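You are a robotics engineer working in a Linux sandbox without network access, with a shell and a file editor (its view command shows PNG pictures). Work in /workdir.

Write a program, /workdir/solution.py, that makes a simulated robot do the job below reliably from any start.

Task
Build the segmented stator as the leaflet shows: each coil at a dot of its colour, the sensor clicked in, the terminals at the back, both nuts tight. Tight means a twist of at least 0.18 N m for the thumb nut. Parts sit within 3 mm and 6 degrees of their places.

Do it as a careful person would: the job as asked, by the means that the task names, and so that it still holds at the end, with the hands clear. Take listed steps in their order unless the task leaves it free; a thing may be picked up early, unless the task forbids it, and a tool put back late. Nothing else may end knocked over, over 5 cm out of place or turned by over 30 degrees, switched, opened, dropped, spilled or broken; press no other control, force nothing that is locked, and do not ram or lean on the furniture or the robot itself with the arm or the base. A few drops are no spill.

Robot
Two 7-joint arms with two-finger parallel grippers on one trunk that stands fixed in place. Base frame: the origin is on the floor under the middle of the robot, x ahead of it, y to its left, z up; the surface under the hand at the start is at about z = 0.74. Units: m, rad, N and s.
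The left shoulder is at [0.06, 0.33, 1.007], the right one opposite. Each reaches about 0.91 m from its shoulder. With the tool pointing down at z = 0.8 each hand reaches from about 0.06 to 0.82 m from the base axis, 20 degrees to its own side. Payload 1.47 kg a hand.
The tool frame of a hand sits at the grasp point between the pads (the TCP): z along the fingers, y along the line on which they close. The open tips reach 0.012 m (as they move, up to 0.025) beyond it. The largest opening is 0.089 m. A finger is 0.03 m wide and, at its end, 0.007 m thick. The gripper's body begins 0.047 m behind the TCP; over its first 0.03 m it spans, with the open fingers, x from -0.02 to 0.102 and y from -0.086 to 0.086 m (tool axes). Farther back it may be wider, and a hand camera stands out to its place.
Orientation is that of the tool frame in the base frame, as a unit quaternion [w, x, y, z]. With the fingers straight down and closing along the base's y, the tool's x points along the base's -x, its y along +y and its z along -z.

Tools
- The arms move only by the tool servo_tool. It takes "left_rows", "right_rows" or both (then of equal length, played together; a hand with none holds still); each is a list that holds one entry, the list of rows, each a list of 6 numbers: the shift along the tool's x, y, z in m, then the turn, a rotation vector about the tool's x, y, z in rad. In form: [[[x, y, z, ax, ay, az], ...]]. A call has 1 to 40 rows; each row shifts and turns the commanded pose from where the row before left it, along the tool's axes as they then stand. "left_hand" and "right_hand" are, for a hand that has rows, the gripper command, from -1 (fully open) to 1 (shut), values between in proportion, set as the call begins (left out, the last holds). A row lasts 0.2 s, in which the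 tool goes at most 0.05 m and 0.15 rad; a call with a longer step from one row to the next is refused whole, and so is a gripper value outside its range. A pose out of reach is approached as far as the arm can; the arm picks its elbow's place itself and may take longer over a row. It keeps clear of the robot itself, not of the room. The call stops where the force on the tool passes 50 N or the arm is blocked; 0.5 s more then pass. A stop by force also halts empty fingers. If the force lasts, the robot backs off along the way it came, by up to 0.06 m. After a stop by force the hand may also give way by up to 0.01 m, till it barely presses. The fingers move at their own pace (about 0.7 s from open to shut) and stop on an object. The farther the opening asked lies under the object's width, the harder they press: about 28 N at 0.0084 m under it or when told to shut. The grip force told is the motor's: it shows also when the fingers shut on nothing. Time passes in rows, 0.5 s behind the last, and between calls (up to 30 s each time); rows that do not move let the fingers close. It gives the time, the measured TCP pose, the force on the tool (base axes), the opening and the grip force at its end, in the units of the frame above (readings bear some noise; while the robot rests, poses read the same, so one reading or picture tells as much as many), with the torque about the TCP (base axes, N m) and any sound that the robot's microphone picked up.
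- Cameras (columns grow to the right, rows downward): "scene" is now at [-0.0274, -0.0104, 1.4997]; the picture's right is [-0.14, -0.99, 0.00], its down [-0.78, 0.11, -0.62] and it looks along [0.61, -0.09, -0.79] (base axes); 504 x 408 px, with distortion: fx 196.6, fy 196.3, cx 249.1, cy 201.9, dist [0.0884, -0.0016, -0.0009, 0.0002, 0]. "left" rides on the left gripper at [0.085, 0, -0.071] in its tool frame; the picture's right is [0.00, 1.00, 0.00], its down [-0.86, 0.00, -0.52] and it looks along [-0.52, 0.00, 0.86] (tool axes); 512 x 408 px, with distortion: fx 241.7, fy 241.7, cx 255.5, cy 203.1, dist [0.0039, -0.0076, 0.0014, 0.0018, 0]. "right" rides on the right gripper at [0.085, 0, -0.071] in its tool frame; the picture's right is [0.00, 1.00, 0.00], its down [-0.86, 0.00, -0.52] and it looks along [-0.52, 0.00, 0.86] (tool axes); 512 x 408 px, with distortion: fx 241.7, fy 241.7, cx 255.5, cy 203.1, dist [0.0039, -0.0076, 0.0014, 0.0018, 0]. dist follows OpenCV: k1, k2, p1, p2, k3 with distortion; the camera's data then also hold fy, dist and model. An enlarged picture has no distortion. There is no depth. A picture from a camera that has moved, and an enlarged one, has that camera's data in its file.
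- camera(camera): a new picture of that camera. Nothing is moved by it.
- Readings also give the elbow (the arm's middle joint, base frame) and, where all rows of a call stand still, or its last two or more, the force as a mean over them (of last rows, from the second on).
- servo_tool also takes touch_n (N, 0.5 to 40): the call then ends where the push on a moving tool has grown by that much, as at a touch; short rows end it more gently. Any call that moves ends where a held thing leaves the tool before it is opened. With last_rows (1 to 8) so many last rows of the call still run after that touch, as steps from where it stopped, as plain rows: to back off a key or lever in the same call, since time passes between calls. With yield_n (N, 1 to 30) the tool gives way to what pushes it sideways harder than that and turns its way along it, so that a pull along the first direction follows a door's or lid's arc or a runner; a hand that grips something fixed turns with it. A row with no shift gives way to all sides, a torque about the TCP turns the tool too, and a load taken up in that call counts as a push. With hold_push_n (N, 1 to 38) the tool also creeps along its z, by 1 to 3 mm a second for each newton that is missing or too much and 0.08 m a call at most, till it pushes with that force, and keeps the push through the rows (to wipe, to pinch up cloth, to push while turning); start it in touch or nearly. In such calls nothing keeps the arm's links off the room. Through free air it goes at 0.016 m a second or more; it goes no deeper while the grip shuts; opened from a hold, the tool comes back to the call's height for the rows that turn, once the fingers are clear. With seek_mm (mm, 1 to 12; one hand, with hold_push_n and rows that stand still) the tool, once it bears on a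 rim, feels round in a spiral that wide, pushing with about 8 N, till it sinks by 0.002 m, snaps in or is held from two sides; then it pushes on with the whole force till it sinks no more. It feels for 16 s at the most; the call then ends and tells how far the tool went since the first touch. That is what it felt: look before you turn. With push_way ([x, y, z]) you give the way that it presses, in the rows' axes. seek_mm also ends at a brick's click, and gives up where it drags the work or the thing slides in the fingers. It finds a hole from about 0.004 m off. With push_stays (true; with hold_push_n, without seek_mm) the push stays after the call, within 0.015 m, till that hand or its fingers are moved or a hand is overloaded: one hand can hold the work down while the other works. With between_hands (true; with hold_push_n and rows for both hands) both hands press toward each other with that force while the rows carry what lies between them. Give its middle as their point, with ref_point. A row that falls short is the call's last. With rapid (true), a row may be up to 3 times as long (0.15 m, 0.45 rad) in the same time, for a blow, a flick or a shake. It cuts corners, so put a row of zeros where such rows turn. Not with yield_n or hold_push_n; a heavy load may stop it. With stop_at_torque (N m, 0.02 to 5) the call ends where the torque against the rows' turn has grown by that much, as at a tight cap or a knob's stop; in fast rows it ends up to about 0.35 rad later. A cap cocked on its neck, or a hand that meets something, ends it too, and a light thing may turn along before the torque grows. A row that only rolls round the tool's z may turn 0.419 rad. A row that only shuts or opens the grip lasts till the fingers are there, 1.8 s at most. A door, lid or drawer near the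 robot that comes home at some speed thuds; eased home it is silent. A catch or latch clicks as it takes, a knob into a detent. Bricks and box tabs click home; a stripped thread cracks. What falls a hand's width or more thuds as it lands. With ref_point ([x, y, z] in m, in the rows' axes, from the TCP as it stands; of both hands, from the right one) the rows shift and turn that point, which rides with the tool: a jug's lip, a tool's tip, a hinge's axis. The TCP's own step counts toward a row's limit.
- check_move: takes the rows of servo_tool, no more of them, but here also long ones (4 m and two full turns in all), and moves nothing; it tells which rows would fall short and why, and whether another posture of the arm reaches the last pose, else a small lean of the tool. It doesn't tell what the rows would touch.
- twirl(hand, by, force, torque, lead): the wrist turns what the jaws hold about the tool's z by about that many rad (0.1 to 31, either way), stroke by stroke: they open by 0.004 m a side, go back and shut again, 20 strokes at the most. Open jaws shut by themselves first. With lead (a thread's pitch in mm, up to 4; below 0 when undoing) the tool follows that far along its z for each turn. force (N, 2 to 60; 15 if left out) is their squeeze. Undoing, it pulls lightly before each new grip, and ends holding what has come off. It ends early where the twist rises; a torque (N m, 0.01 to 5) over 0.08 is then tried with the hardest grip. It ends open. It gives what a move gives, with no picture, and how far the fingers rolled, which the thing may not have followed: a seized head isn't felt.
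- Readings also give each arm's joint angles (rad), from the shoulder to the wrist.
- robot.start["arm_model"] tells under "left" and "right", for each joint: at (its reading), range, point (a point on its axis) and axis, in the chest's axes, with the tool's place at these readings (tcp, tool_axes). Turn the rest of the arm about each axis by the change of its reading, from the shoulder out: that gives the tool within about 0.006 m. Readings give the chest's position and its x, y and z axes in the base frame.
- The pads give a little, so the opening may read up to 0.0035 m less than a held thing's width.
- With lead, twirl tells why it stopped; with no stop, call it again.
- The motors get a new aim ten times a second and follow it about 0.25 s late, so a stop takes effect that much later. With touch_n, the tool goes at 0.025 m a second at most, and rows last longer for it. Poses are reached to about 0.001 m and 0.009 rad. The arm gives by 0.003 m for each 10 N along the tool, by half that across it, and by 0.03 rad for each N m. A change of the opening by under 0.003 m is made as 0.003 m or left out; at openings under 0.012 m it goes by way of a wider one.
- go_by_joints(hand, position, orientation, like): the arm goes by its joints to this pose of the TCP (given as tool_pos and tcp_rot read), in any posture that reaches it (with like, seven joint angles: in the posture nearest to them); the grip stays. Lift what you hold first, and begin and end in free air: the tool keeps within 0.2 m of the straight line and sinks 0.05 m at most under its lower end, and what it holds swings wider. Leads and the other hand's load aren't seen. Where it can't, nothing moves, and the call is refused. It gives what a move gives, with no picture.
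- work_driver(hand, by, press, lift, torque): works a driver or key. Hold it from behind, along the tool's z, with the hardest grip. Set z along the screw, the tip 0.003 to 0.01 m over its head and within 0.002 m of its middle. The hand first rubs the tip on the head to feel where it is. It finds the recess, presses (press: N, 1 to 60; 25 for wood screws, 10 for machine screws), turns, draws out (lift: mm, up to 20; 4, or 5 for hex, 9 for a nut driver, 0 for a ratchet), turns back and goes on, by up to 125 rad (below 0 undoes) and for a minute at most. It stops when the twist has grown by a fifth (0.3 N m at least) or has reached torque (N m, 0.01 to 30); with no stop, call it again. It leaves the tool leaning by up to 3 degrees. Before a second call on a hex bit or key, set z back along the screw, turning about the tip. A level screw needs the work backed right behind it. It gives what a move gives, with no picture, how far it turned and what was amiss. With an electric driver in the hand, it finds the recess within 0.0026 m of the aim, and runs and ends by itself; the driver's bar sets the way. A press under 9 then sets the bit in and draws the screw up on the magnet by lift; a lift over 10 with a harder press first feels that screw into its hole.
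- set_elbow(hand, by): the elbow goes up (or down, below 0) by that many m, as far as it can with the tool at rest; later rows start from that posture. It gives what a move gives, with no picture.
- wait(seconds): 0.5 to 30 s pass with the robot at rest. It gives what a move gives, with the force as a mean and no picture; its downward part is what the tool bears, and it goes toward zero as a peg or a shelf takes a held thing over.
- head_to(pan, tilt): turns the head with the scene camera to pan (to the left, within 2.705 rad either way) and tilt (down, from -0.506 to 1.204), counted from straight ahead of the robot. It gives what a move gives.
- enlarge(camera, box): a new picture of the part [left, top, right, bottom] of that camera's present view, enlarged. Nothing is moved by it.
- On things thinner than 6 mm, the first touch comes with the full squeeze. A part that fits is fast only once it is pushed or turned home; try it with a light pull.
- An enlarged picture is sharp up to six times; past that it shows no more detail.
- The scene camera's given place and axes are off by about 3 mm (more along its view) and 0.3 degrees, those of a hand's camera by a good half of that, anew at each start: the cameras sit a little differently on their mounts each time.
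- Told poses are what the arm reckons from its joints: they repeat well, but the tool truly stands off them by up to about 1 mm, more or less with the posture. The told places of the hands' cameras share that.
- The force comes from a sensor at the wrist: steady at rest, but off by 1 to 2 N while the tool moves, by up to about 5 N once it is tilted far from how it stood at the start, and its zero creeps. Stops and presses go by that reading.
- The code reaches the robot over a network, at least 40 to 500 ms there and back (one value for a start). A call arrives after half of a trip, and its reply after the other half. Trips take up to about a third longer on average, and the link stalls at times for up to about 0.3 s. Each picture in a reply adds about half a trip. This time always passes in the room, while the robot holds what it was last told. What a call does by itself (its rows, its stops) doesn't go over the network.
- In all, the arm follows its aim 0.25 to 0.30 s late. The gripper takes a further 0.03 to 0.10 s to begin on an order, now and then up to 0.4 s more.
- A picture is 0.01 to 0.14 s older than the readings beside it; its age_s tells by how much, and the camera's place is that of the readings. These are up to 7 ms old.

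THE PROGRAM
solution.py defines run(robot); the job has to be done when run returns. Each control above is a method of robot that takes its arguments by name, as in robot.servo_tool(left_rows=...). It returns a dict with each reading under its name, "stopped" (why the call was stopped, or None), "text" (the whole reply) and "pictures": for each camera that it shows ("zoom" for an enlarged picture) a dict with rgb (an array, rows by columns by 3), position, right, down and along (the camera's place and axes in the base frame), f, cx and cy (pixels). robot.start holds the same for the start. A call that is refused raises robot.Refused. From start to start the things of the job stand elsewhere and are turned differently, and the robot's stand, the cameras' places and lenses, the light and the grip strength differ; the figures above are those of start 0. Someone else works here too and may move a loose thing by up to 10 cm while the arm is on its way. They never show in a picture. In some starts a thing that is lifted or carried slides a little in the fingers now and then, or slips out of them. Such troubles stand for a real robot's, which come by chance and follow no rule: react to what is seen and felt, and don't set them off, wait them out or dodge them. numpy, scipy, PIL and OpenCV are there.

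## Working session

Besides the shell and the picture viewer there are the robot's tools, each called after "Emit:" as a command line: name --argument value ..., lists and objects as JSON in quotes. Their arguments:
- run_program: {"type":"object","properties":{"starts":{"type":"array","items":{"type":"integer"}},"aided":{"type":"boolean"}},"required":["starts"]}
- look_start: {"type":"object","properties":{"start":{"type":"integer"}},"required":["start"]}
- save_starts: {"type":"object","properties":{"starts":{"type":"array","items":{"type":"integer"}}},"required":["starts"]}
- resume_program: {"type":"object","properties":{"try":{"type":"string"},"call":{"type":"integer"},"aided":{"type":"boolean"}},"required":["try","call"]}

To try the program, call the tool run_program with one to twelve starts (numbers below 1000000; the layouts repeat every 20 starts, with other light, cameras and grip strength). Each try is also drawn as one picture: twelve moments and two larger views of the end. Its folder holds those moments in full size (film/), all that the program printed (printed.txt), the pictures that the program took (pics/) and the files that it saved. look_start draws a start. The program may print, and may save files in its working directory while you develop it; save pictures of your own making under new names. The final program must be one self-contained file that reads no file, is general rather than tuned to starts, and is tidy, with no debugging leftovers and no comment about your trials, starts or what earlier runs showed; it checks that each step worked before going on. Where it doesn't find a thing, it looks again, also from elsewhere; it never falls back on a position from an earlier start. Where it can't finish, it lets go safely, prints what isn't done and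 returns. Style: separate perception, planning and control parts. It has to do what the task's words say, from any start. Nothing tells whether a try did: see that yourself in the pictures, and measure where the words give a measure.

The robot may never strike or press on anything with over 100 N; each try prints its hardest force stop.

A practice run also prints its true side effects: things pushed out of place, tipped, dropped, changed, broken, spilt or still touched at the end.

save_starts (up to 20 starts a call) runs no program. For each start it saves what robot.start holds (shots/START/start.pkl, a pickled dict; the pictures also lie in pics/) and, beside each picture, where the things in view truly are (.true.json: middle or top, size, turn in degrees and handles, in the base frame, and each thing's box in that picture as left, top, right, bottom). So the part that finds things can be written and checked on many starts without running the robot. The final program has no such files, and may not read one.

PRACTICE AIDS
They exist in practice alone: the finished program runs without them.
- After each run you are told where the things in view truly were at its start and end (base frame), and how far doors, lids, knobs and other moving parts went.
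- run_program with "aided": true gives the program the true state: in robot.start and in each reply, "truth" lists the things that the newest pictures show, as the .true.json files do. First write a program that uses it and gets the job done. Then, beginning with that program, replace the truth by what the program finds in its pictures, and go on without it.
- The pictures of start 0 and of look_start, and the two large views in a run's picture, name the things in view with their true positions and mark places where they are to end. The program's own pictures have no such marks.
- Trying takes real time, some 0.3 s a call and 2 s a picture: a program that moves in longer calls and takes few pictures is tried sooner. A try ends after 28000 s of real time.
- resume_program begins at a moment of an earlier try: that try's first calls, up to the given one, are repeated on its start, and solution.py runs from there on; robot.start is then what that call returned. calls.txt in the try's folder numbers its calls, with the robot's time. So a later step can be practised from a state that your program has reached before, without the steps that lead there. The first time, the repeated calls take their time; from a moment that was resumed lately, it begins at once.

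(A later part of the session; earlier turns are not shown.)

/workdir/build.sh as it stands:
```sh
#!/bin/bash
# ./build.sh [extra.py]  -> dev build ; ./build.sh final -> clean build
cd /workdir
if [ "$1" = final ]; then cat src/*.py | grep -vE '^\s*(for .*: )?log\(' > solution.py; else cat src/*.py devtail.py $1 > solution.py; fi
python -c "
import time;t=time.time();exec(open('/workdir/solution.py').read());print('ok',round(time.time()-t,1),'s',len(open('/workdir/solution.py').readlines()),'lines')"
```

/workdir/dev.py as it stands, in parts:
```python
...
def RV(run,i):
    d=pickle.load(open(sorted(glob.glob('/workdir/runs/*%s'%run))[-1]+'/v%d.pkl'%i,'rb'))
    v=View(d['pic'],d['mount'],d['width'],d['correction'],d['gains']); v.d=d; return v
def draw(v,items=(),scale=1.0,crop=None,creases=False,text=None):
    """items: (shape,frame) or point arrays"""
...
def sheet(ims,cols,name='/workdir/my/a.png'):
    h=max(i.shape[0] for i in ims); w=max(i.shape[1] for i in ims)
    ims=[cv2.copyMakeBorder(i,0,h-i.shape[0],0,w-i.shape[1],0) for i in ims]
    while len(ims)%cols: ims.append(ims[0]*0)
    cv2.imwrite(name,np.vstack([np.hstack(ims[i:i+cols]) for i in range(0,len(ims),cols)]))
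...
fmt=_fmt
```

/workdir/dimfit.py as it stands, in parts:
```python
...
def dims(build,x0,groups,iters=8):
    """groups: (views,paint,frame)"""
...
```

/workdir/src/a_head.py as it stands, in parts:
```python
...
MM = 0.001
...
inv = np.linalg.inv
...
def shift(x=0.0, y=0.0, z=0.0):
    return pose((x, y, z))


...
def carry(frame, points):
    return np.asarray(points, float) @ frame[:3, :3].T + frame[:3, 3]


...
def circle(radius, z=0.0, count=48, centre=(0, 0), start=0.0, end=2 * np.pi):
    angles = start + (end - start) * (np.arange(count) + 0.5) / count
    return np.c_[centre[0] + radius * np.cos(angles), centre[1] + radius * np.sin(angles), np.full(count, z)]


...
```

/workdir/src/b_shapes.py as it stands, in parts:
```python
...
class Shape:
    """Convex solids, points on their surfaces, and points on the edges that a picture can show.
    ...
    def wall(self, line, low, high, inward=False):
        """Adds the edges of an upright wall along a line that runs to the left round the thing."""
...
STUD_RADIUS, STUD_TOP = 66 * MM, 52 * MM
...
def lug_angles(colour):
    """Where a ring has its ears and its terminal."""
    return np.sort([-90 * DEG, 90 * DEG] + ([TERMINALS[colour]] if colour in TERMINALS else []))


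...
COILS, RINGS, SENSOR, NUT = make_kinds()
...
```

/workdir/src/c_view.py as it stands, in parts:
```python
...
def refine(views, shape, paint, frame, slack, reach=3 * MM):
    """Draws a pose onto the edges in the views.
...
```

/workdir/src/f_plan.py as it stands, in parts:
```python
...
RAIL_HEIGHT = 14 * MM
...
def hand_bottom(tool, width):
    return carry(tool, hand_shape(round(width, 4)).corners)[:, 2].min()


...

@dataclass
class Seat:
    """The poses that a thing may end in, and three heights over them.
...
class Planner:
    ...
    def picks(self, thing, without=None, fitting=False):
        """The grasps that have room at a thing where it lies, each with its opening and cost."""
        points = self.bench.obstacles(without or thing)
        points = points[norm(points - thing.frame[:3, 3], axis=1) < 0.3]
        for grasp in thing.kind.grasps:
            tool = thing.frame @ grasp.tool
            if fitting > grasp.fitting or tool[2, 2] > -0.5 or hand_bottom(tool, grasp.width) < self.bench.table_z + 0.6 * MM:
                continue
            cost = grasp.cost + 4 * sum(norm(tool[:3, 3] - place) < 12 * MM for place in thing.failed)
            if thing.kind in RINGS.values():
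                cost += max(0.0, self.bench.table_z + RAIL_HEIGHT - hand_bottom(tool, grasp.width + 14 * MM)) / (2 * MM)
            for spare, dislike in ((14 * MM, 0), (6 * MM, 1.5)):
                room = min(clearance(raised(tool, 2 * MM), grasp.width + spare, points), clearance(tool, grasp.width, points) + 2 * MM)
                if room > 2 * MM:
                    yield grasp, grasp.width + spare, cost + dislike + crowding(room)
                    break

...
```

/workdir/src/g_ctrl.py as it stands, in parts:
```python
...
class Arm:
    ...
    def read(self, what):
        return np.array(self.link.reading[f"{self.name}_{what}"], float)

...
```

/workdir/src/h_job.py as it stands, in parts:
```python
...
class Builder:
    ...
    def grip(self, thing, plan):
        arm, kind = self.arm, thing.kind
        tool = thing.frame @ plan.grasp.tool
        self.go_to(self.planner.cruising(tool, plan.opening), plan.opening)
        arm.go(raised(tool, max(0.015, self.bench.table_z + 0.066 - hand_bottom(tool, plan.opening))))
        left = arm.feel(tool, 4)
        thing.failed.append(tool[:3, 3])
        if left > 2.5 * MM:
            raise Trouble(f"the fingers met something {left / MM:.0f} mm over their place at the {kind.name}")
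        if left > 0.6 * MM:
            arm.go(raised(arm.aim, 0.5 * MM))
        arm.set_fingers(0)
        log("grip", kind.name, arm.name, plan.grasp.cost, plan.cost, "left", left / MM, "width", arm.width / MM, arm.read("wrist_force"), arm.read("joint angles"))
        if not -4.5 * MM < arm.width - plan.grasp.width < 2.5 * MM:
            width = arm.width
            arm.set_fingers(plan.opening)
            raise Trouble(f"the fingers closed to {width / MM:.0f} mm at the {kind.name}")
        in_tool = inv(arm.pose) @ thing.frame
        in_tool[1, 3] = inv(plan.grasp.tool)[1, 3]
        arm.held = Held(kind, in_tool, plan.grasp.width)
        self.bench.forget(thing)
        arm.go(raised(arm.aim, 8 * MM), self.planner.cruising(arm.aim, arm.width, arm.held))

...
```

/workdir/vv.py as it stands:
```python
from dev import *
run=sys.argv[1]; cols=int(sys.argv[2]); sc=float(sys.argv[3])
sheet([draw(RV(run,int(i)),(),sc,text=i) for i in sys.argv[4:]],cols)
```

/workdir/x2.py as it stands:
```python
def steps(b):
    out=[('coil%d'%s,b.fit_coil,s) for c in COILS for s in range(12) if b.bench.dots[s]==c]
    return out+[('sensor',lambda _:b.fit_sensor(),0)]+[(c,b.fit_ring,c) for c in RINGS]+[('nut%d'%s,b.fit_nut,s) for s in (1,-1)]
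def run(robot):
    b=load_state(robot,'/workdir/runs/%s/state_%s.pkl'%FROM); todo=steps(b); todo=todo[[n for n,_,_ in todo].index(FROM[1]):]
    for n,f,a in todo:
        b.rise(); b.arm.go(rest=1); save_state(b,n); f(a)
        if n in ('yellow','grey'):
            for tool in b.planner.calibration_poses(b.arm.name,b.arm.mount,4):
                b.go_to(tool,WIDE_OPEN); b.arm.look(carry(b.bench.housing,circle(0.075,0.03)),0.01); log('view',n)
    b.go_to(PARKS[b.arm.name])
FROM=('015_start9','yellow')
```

Emit:
resume_program --try "015_start9" --call 358

```text
start 9: the program crashed; ended at 614 s after 11 calls; force stops 0; side effects: none; picture: runs/017_start9/film.png
truly, at the start (base frame, m): red coil segment middle [0.322, 0.236, 0.77], turned 1.0 degrees; red coil segment middle [0.324, 0.178, 0.77], turned 4.0 degrees; yellow coil segment middle [0.378, 0.237, 0.77], turned -2.0 degrees; yellow coil segment middle [0.38, 0.179, 0.77], turned 1.0 degrees; blue coil segment middle [0.434, 0.239, 0.77], turned -5.0 degrees; blue coil segment middle [0.436, 0.181, 0.77], turned -2.0 degrees; red coil segment middle [0.325, 0.12, 0.77], turned 7.0 degrees; red coil segment middle [0.326, 0.062, 0.77], turned 10.0 degrees; yellow coil segment middle [0.381, 0.121, 0.77], turned 4.0 degrees; yellow coil segment middle [0.382, 0.063, 0.77], turned 7.0 degrees; blue coil segment middle [0.437, 0.123, 0.77], turned 1.0 degrees; blue coil segment middle [0.438, 0.065, 0.77], turned 4.0 degrees; black bus ring middle [0.387, -0.318, 0.756], turned -95.0 degrees; red bus ring middle [0.338, -0.543, 0.766], turned 91.0 degrees; yellow bus ring middle [0.597, -0.39, 0.764], turned 90.0 degrees; blue bus ring middle [0.581, -0.578, 0.764], turned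 120.0 degrees
truly, at the end (base frame, m): red coil segment middle [0.523, -0.138, 0.778], turned -44.0 degrees; red coil segment middle [0.506, -0.149, 0.778], turned -75.0 degrees; yellow coil segment middle [0.533, -0.12, 0.778], turned -15.0 degrees; yellow coil segment middle [0.457, -0.12, 0.778], turned -165.0 degrees; blue coil segment middle [0.484, -0.148, 0.778], turned -104.0 degrees; blue coil segment middle [0.467, -0.138, 0.778], turned -136.0 degrees; red coil segment middle [0.467, -0.081, 0.778], turned 135.0 degrees; red coil segment middle [0.484, -0.071, 0.778], turned 106.0 degrees; yellow coil segment middle [0.456, -0.099, 0.778], turned 165.0 degrees; yellow coil segment middle [0.534, -0.099, 0.778], turned 15.0 degrees; blue coil segment middle [0.505, -0.071, 0.778], turned 75.0 degrees; blue coil segment middle [0.524, -0.082, 0.778], turned 44.0 degrees; black bus ring middle [0.494, -0.109, 0.806], turned -90.0 degrees; red bus ring middle [0.5, -0.11, 0.823], turned -90.0 degrees; yellow bus ring middle [0.593, -0.384, 0.764], turned 91.0 degrees; blue bus ring middle [0.581, -0.578, 0.764], turned 120.0 degrees
Traceback (most recent call last):
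  File "solution.py", line 1718, in run
    b.rise(); b.arm.go(rest=1); save_state(b,n); f(a)
                                                 ~^^^
  File "solution.py", line 1646, in fit_ring
    self.install(RINGS[colour], self.seat(shift(z=top), yaws, entry=STUD_TOP - top + RING_THICKNESS))
    ~~~~~~~~~~~~^^^^^^^^^^^^^^^^^^^^^^^^^^^^^^^^^^^^^^^^^^^^^^^^^^^^^^^^^^^^^^^^^^^^^^^^^^^^^^^^^^^^^
  File "solution.py", line 1601, in install
    target = self.pick(kind, seat())
  File "solution.py", line 1541, in pick
    self.grip(thing, plan)
    ~~~~~~~~~^^^^^^^^^^^^^
  File "solution.py", line 1525, in grip
    arm.go(raised(arm.aim, 8 * MM), self.planner.cruising(arm.aim, arm.width, arm.held))
    ~~~~~~^^^^^^^^^^^^^^^^^^^^^^^^^^^^^^^^^^^^^^^^^^^^^^^^^^^^^^^^^^^^^^^^^^^^^^^^^^^^^^
  File "solution.py", line 1282, in go
    raise Trouble(f"the {self.name} hand was stopped: {stopped}")
<run_path>.Trouble: the right hand was stopped: stopped in row 5 (right hand): the held thing left the tool; the commanded pose is now the measured one
```

```bash
cd /workdir && cat runs/017_start9/log.txt | cut -c1-300; grep -E "^==|right_tool_pos|right_width|right_finger|right_wrist|heard|stopped" runs/017_start9/texts.txt | tail -24; python vv.py 016_start9 3 1 0 1 2
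```

```text
[598 c359 v-1] STATE yellow
[605 c363 v1] seen yellow ring <[604.8, -389.1, 752.3] y-179.7 t9.2> 0.8358 [-0.6663, 0.5995, 0.7733]
[613 c368 v1] grip yellow ring right 0.00 1.27 left 1.98 width 20.40 [0.7, 0.0, 1.4] [-0.06, 0.5, -0.03, 1.91, 0.08, 0.89, 1.95]
right_wrist_force: [-0.3, 0.9, 0.4]
right_width: 0.0348
right_finger_force: 0.0
== c366 servo_tool {'right_rows': 14, 'touch_n': 4}
right_tool_pos: [0.5692, -0.3677, 0.7818]
right_wrist_force: [-1.0, 0.7, 3.1]
right_width: 0.0348
right_finger_force: 0.0
== c367 servo_tool {'right_rows': 1}
right_tool_pos: [0.5692, -0.3677, 0.7818]
right_wrist_force: [-0.6, 0.9, 3.0]
right_width: 0.0348
right_finger_force: 0.0
== c368 servo_tool {'right_rows': 1, 'right_hand': 1.0}
right_tool_pos: [0.5695, -0.3679, 0.7813]
right_wrist_force: [0.7, 0.0, 1.4]
right_width: 0.0204
right_finger_force: 28.0
== c369 servo_tool {'right_rows': 5}
right_tool_pos: [0.5684, -0.368, 0.8722]
right_wrist_force: [-0.4, 0.9, -0.1]
right_width: 0.0
right_finger_force: 22.8
stopped in row 5 (right hand): the held thing left the tool; the commanded pose is now the measured one
```

View /workdir/my/a.png

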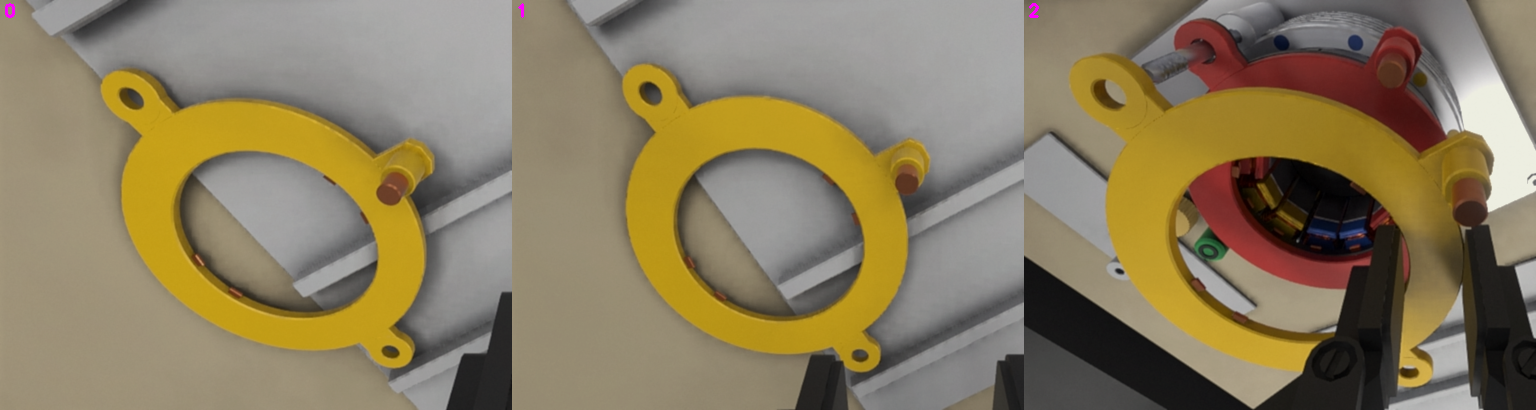

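```bash
cd /workdir && python - <<'E'
p='src/f_plan.py'; s=open(p).read()
s=s.replace('''            if thing.kind in RINGS.values():
                cost += max(0.0, self.bench.table_z + RAIL_HEIGHT - hand_bottom(tool, grasp.width + 14 * MM)) / (2 * MM)
''','''            if thing.kind in RINGS.values():
                cost += rail_risk(hand_bottom(tool, grasp.width + 10 * MM) - self.bench.table_z)
''')
s=s.replace('''@dataclass
class Seat:''','''def rail_risk(height):
    """The cost of finger tips at a height by a ring: they are safe over the rack's rails, or where the ring hangs below them."""
    return 0.0 if height > RAIL_HEIGHT - 1.5 * MM else 0.5 + abs(height - 6 * MM) / (2 * MM)


@dataclass
class Seat:''')
s=s.replace("for spare, dislike in ((14 * MM, 0), (6 * MM, 1.5)):","for spare, dislike in ((10 * MM, 0), (6 * MM, 1.5)):")
open(p,'w').write(s)
p='src/h_job.py'; s=open(p).read()
s=s.replace("if left > 2.5 * MM:","if left > (1.2 if kind in RINGS.values() else 2.8) * MM:")
open(p,'w').write(s)
E
./build.sh x2.py
```

```text
ok 0.7 s 1728 lines
```

Emit:
resume_program --try "015_start9" --call 358

```text
start 9: the program crashed; ended at 696 s after 71 calls; force stops 0; side effects: sg bus blue is still touched; sg clamp is still touched; picture: runs/018_start9/film.png
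truly, at the start (base frame, m): red coil segment middle [0.322, 0.236, 0.77], turned 1.0 degrees; red coil segment middle [0.324, 0.178, 0.77], turned 4.0 degrees; yellow coil segment middle [0.378, 0.237, 0.77], turned -2.0 degrees; yellow coil segment middle [0.38, 0.179, 0.77], turned 1.0 degrees; blue coil segment middle [0.434, 0.239, 0.77], turned -5.0 degrees; blue coil segment middle [0.436, 0.181, 0.77], turned -2.0 degrees; red coil segment middle [0.325, 0.12, 0.77], turned 7.0 degrees; red coil segment middle [0.326, 0.062, 0.77], turned 10.0 degrees; yellow coil segment middle [0.381, 0.121, 0.77], turned 4.0 degrees; yellow coil segment middle [0.382, 0.063, 0.77], turned 7.0 degrees; blue coil segment middle [0.437, 0.123, 0.77], turned 1.0 degrees; blue coil segment middle [0.438, 0.065, 0.77], turned 4.0 degrees; black bus ring middle [0.387, -0.318, 0.756], turned -95.0 degrees; red bus ring middle [0.338, -0.543, 0.766], turned 91.0 degrees; yellow bus ring middle [0.597, -0.39, 0.764], turned 90.0 degrees; blue bus ring middle [0.581, -0.578, 0.764], turned 120.0 degrees
truly, at the end (base frame, m): red coil segment middle [0.523, -0.138, 0.778], turned -44.0 degrees; red coil segment middle [0.506, -0.149, 0.778], turned -75.0 degrees; yellow coil segment middle [0.533, -0.12, 0.778], turned -15.0 degrees; yellow coil segment middle [0.457, -0.12, 0.778], turned -165.0 degrees; blue coil segment middle [0.484, -0.148, 0.778], turned -104.0 degrees; blue coil segment middle [0.467, -0.138, 0.778], turned -136.0 degrees; red coil segment middle [0.484, -0.071, 0.778], turned 106.0 degrees; yellow coil segment middle [0.456, -0.099, 0.778], turned 165.0 degrees; blue coil segment middle [0.505, -0.071, 0.778], turned 75.0 degrees; blue coil segment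 middle [0.524, -0.082, 0.778], turned 44.0 degrees; black bus ring middle [0.494, -0.109, 0.806], turned -90.0 degrees; red bus ring middle [0.501, -0.11, 0.823], turned -90.0 degrees; yellow bus ring middle [0.504, -0.109, 0.828], turned -90.0 degrees; blue bus ring middle [0.49, -0.109, 0.833], turned 90.0 degrees; clamp ring middle [0.494, -0.109, 0.85], turned -90.0 degrees; thumb nut middle [0.266, -0.009, 0.748], turned 173.0 degrees
Traceback (most recent call last):
  File "solution.py", line 1723, in run
    b.rise(); b.arm.go(rest=1); save_state(b,n); f(a)
                                                 ~^^^
  File "solution.py", line 1651, in fit_ring
    self.install(RINGS[colour], self.seat(shift(z=top), yaws, entry=STUD_TOP - top + RING_THICKNESS))
    ~~~~~~~~~~~~^^^^^^^^^^^^^^^^^^^^^^^^^^^^^^^^^^^^^^^^^^^^^^^^^^^^^^^^^^^^^^^^^^^^^^^^^^^^^^^^^^^^^
  File "solution.py", line 1607, in install
    frame = self.put(seat() if target.final else target)
  File "solution.py", line 1596, in put
    raise Trouble(f"the {held.kind.name} stops {left / MM:.0f} mm short of its place")
<run_path>.Trouble: the grey ring stops 24 mm short of its place
```

```bash
cd /workdir && cat runs/018_start9/log.txt | cut -c1-200; python vv.py 018_start9 4 0.72 3 4 5 6 8 9 11 12
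```

```text
[598 c359 v-1] STATE yellow
[603 c363 v1] seen yellow ring <[604.2, -388.8, 752.4] y-179.8 t9.4> 0.8554 [-1.24, 0.94, 0.88]
[610 c367 v1] grip yellow ring right 0.00 0.8232 left -0.30 width 20.40 [-0.1, 1.0, 0.1] [-0.19, 0.58, -0.0, 1.79, 0.03, 0.93, 0.3]
[623 c372 v2] held 0.8378 [-0.33, 0.75, 0.12] [0.15, 0.35, -0.92] 20.40 [-0.06, 0.35, 0.62, 1.94, -0.26, 0.94, -1.92]
[623 c372 v2] dots 3 [-0.18, 0.23, -0.01] -0.08 0.08
[624 c373 v2] entry [0.04, 0.15, -0.3]
[626 c374 v2] put (0, 0) height 0.00 left 0.49 [-0.4, 0.6, 0.6] [0.18, 0.48]
[630 c378 v3] view yellow
[632 c380 v4] view yellow
[635 c382 v5] view yellow
[638 c384 v6] view yellow
[639 c385 v6] STATE blue
[643 c389 v8] seen blue ring <[584.2, -573.9, 753.3] y29.7 t7.3> 0.8341 [-0.79, 0.03, 0.5]
[650 c393 v8] grip blue ring right 0.00 0.99 left -0.04 width 20.40 [-0.4, 1.1, 0.3] [-0.5, 0.65, -0.03, 1.68, 0.07, 0.93, 0.22]
[657 c397 v9] held 0.7421 [0.54, 0.92, -0.11] [0.58, -0.08, 0.09] 20.40 [0.26, 0.04, 0.23, 2.27, -0.01, 0.83, 1.81]
[658 c398 v9] entry [0.61, 0.24, -0.19]
[660 c399 v9] put (0, 0) height 0.00 left 20.49 [-0.5, 1.0, -0.7] [0.15, 0.05]
[660 c400 v9] entry [0.21, -0.49, -0.72]
[662 c401 v9] put (1, 0) height 0.00 left 21.29 [-2.6, 1.1, 0.6] [-0.15, 0.06]
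[662 c402 v9] entry [0.25, -0.34, -0.46]
[665 c403 v9] put (-1, 0) height 0.00 left -0.01 [-0.8, 0.8, 0.3] [0.25, -0.25]
[668 c406 v9] STATE grey
[672 c410 v11] seen grey ring <[564.0, 134.7, 757.9] y-13.3 t0.6> 0.68 [-1.12, 0.19, -0.85]
[680 c415 v11] grip grey ring right 0.00 0.06 left 0.69 width 20.00 [-1.2, 1.4, 3.5] [0.8, 1.05, 0.01, 0.98, -0.02, 1.12, 0.26]
[686 c419 v12] held 0.56 [0.01, 0.17, -0.37] [-0.15, -0.2, 0.18] 20.00 [0.53, 0.13, 0.03, 2.15, 0.0, 0.86, -0.23]
[687 c420 v12] entry [0.42, -0.52, 3.36]
[688 c421 v12] put (0, 0) height 0.00 left 23.70 [-0.9, 0.4, 0.7] [0.84, -0.51]
[689 c422 v12] entry [-0.08, -0.43, 3.77]
[690 c423 v12] put (1, 0) height 0.00 left 23.90 [-0.5, 0.1, 1.1] [-0.16, -0.71]
[691 c424 v12] entry [-0.53, 1.48, 2.56]
[692 c425 v12] put (-1, 0) height 0.00 left 23.40 [-0.3, -0.4, 1.7] [-0.06, 1.09]
[693 c426 v12] entry [0.08, 0.39, 3.53]
[694 c427 v12] put (0, 1) height 0.00 left 23.90 [0.3, 0.6, 0.8] [-0.36, -0.21]
[695 c428 v12] entry [-0.18, 1.55, 3.45]
[696 c429 v12] put (0, -1) height 0.00 left 23.80 [-0.4, 0.7, 0.7] [-0.46, 0.49]
```

View /workdir/my/a.png

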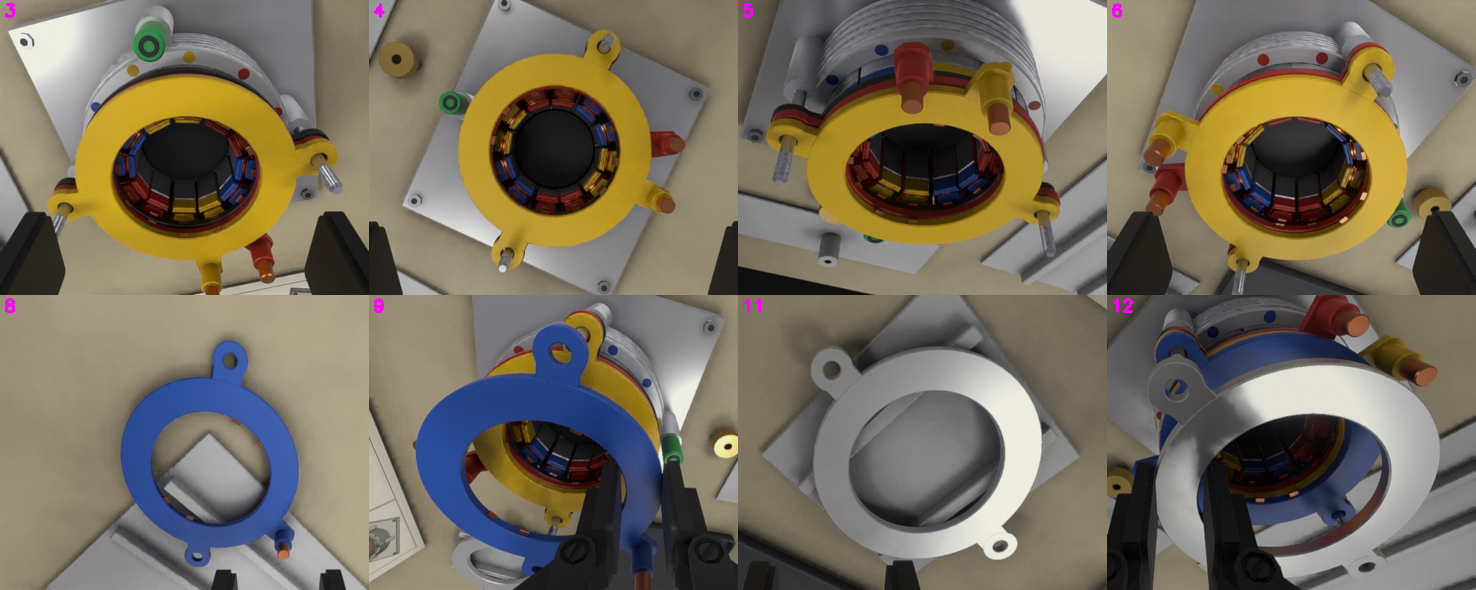

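```bash
cd /workdir && cat dimfit.py; cat t2.py | head -50
```

```text
from dev import *
from scipy.optimize import minimize
def dims(build,x0,groups,iters=8):
    """groups: (views,paint,frame)"""
    x=np.array(x0,float); frames=[g[2] for g in groups]
    for it in range(iters):
        sh=build(x); sh2=[build(x+1e-2*np.eye(len(x))[i]) for i in range(len(x))]
        A=[];b=[];W=[]
        for gi,(vs,paint,_) in enumerate(groups):
            fr=frames[gi]=refine(vs,sh,paint,frames[gi],[0.003]*3+[0.1]*3,2.5*MM).frame
            for v in vs:
                pl,px,ac=outline(v,sh,fr,paint not in PAINTS); size=v.pixel_size(fr[:3,3]); span=max(3,(1.5 if it<iters-3 else 0.6)*MM/size)
                if len(px)<5: continue
                gap,sp=find_edges(v,paint,px,ac,span)
                J=np.zeros((len(px),len(x)+6*len(groups)))
                from scipy.spatial import cKDTree
                for i,s2 in enumerate(sh2):
                    p2=s2.edges[cKDTree(s2.edges[:,:3]).query(pl)[1],:3]
                    J[:,i]=np.sum((v.project(carry(fr,p2))-px)*ac,1)/1e-2*(norm(p2-pl,axis=1)<5e-5)
                for k in range(6):
                    d=np.zeros(6); d[k]=1e-5
                    J[:,len(x)+6*gi+k]=np.sum((v.project(carry(fr@pose(d[:3],d[3:]),pl))-px)*ac,1)/1e-5*(1e-3 if k<3 else 1e-2)
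                A.append(J); b.append(gap); W.append((sp>5)/(1+(gap/(0.35*span))**2)**2)
        A=np.vstack(A);b=np.concatenate(b);W=np.concatenate(W)
        H=A.T*W@A+np.eye(A.shape[1])*0.5
        x+=np.linalg.solve(H,A.T@(W*b))[:len(x)]
    print(x.round(2),'sd',np.sqrt(np.diag(np.linalg.inv(H)))[:len(x)].round(2)*0.5,'med gap',np.median(np.abs(b)).round(2))
    return build(x),frames
from dimfit import *
R=lambda i:RV('012_start0',i)
CL=R(30).d['correction']; CR=R(12).d['correction']; gR=R(12).d['gains']
def coil(x):
    L,sw,yw0,yw1,capz,ch,ifw,ifx,fz,ofx,ofw,pz,px0,px1,pw0,pw1,yx,L2,ycx,botz=x
    shoe = mirrored((-L, sw), (-10.2, sw+0.45)); shoe_top = mirrored((-L+ch, sw-0.5), (-10.2, sw-0.3))
    yoke = mirrored((yx, yw0), (ycx, yw1), (L2-0.42, 6.5), (L2, 0))
    yoke_top = mirrored((yx+0.3, yw0-ch), (ycx-ch*0.6, yw1-ch), (L2-0.42-ch, 6.3), (L2-ch, 0))
    s=Shape()
    for end,cz in ((1,capz),(-1,botz)):
        for wide,top in ((shoe,shoe_top),(yoke,yoke_top)):
            s.solid(np.vstack([prism(wide,cz*end,(26-ch)*end),prism(top,26*end)])*MM,1.2*MM)
    s.solid(prism(mirrored((-10.2,ifw-0.3),(ifx,ifw)),-fz,fz)*MM,2*MM)
    s.solid(prism(mirrored((ofx,ofw),(yx,ofw+0.3)),-fz,fz)*MM,2*MM)
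    s.solid(prism(mirrored((px0,pw0),(px1,pw1)),24.8,pz)*MM,1.2*MM)
    for o in (shoe,yoke): s.solid(prism(o,-botz,capz)*MM)
    s.solid(prism(mirrored((-8.6,6.2),(3.6,9.2)),-24,24)*MM)
    return s
c0,c1,c2,c3,cc=[V('005_start0/c%d'%i,CL) for i in range(4)]+[V('004_start0/coils',CL)]
G=[([R(24),R(25)],'red',level((0.4362,0.1595,0.7697),0.15)),([R(27),R(28)],'red',level((0.4369,0.2173,0.7697),0.1)),([R(30),R(31)],'red',level((0.4375,0.275,0.7697),0.04)),
   ([c0,c1,cc],'yellow',level((0.4925,0.2168,0.7697),0.05)),([c2,cc],'yellow',level((0.493,0.275,0.7697),0.0)),([c3,cc],'red',level((0.437,0.3335,0.7697),0.0))]
G+=[([R(i)],'red',R(i).tool@R(i).d['held'][1]) for i in (26,29)]
x0=[12,6.3,11.6,13.1,18,0.8,7.0,-9,25.4,3.8,10.4,25.7,-6.5,1.5,5.4,7.4,4.9,12,10.2,18]
sh,fr=dims(coil,x0,G,10)
for g,f in zip(G,fr): print(fmt(f),[round(float(refine([v],sh,g[1],f,[1e-5]*6,1e-4).support),2) for v in g[0]], fmt(inv(g[2])@f))
ims=[draw(c1,[(sh,fr[3])],1.6,500),draw(c2,[(sh,fr[4])],1.4,500),draw(c3,[(sh,fr[5])],1.4,500),draw(R(30),[(sh,fr[2])],2,500),draw(R(31),[(sh,fr[2])],2,500),draw(R(29),[(sh,fr[7])],2.4,500)]
sheet(ims,3)
def sen(x): return Shape().solid(lathe((x[0]-x[3],-x[1]),(x[0],-x[1]+x[3]),(x[0],x[1]-x[2]),(x[0]-x[2],x[1]))*MM,1.2*MM)
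vs=[V('005_start0/s0',CR),V('005_start0/s1',CR),V('004_start0/nuts',CR)]
c=vs[0].on_level([403,250],0.747); d=vs[0].on_level([480,290],0.747)-c
sh,fr=dims(sen,[7,10.5,1,0.5],[(vs,'green',level(c,np.arctan2(d[1],d[0]))@spin(y=-np.pi/2))]); print(fmt(fr[0]))
def nut(x): return Shape().solid(lathe((x[0],-x[1]),(x[0],x[1]),count=48)*MM,1.2*MM).wall(circle(x[2]*MM,0,20),None,x[1]*MM,True)
vs=[V('005_start0/n0',CR),V('005_start0/n1',CR),V('004_start0/nuts',CR)]
c=vs[0].on_level([463,202],0.760)
sh,fr=dims(nut,[13,5,3.2],[(vs,'brass',level(c-[0,0,0.005]))]); print(fmt(fr[0]))
def ring(x):
    s=Shape()
    s.wall(circle(x[0]*MM,0,80),-x[4]*MM,0).wall(circle(x[1]*MM,0,60),-x[4]*MM,0,True)
    for side in (-1,1):
        c=(0,side*x[2]*MM); s.wall(circle(x[3]*MM,0,26,c,side*np.pi/2-2,side*np.pi/2+2),-x[4]*MM,0); s.wall(circle(x[5]*MM,0,16,c),-x[4]*MM,0,True)
    return s
for c,p,T in (('r','red',level((0.4896,-0.4102,0.759),-38.6*DEG)),('y','yellow',level((0.673,-0.208,0.759),5*DEG)),('k','black',level((0.514,-0.223,0.759),5*DEG))):
    sh,fr=dims(ring,[55.5,38,66,9.3,5,4],[([V('005_start0/%s0'%c,CR),V('005_start0/%s1'%c,CR)]+[R(i) for i in range(8,15) if R(i).shows(carry(T,circle(0.07))).all()],p,T)],12); print(fmt(fr[0]))
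```

```bash
cd /workdir && cat > t5.py <<'E'
from dimfit import *
R=lambda i:RV('018_start9',i)
H=R(3).d['housing']; print(fmt(H))
def ring(x):
    s=Shape()
    lugs=lug_angles('yellow')
    for a,b in zip(lugs,[*lugs[1:],lugs[0]+2*np.pi]): s.wall(circle(x[0]*MM,0,int((b-a)/0.05),(0,0),a+0.2,b-0.2),-x[4]*MM,0)
    s.wall(circle(x[1]*MM,0,60),-x[4]*MM,0,True)
    for side in (-1,1):
        c=(0,side*x[2]*MM); s.wall(circle(x[3]*MM,0,26,c,side*np.pi/2-2,side*np.pi/2+2),-x[4]*MM,0)
    return s
vs=[R(i) for i in (3,4,5,6)]
sh,fr=dims(ring,[55.5,38,66,9.3,4.5],[(vs,'yellow',H@shift(z=0.031))],12); print(fmt(inv(H)@fr[0]))
f=refine(vs,RINGS['yellow'].shape,'yellow',H@shift(z=0.031),[0.003]*3+[0.05]*3); print(fmt(inv(H)@f.frame),f.support)
for v in vs:
    f=refine([v],RINGS['yellow'].shape,'yellow',H@shift(z=0.031),[0.003]*3+[0.05]*3); print(fmt(inv(H)@f.frame),f.support)
for v in vs:
    f=refine([v],sh,'yellow',H@shift(z=0.031),[0.003]*3+[0.05]*3); print(fmt(inv(H)@f.frame),f.support)
studs=carry(H,np.vstack([circle(0.003,z,12,(0,s*STUD_RADIUS)) for s in (1,-1) for z in (STUD_TOP,)]))
sheet([draw(v,[(sh,fr[0]),studs],1.5) for v in vs],2)
E
python t5.py
```

```text
<[495.2, -109.4, 787.9] y-0.0 t0.0>
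[55.81 38.03 65.85  9.48  4.28] sd [0.015 0.02  0.045 0.03  0.05 ] med gap 0.36
<[-0.4, 0.5, 30.1] y-0.0 t0.2>
<[-0.4, 0.5, 29.9] y0.1 t0.3> 0.7428833792470156
<[-0.3, 0.3, 29.7] y0.1 t0.2> 0.8191881918819188
<[-0.3, 0.6, 29.9] y0.1 t0.9> 0.8043478260869565
<[-0.5, 0.6, 30.1] y-0.2 t0.2> 0.673992673992674
<[-0.5, 0.5, 29.8] y-0.1 t0.6> 0.6920289855072463
<[-0.3, 0.3, 29.8] y0.0 t0.0> 0.9353448275862069
<[-0.4, 0.7, 30.2] y-0.0 t0.3> 0.9788135593220338
<[-0.6, 0.6, 30.1] y-0.1 t0.2> 0.8940677966101694
<[-0.4, 0.5, 30.1] y-0.0 t0.3> 0.8940677966101694
```

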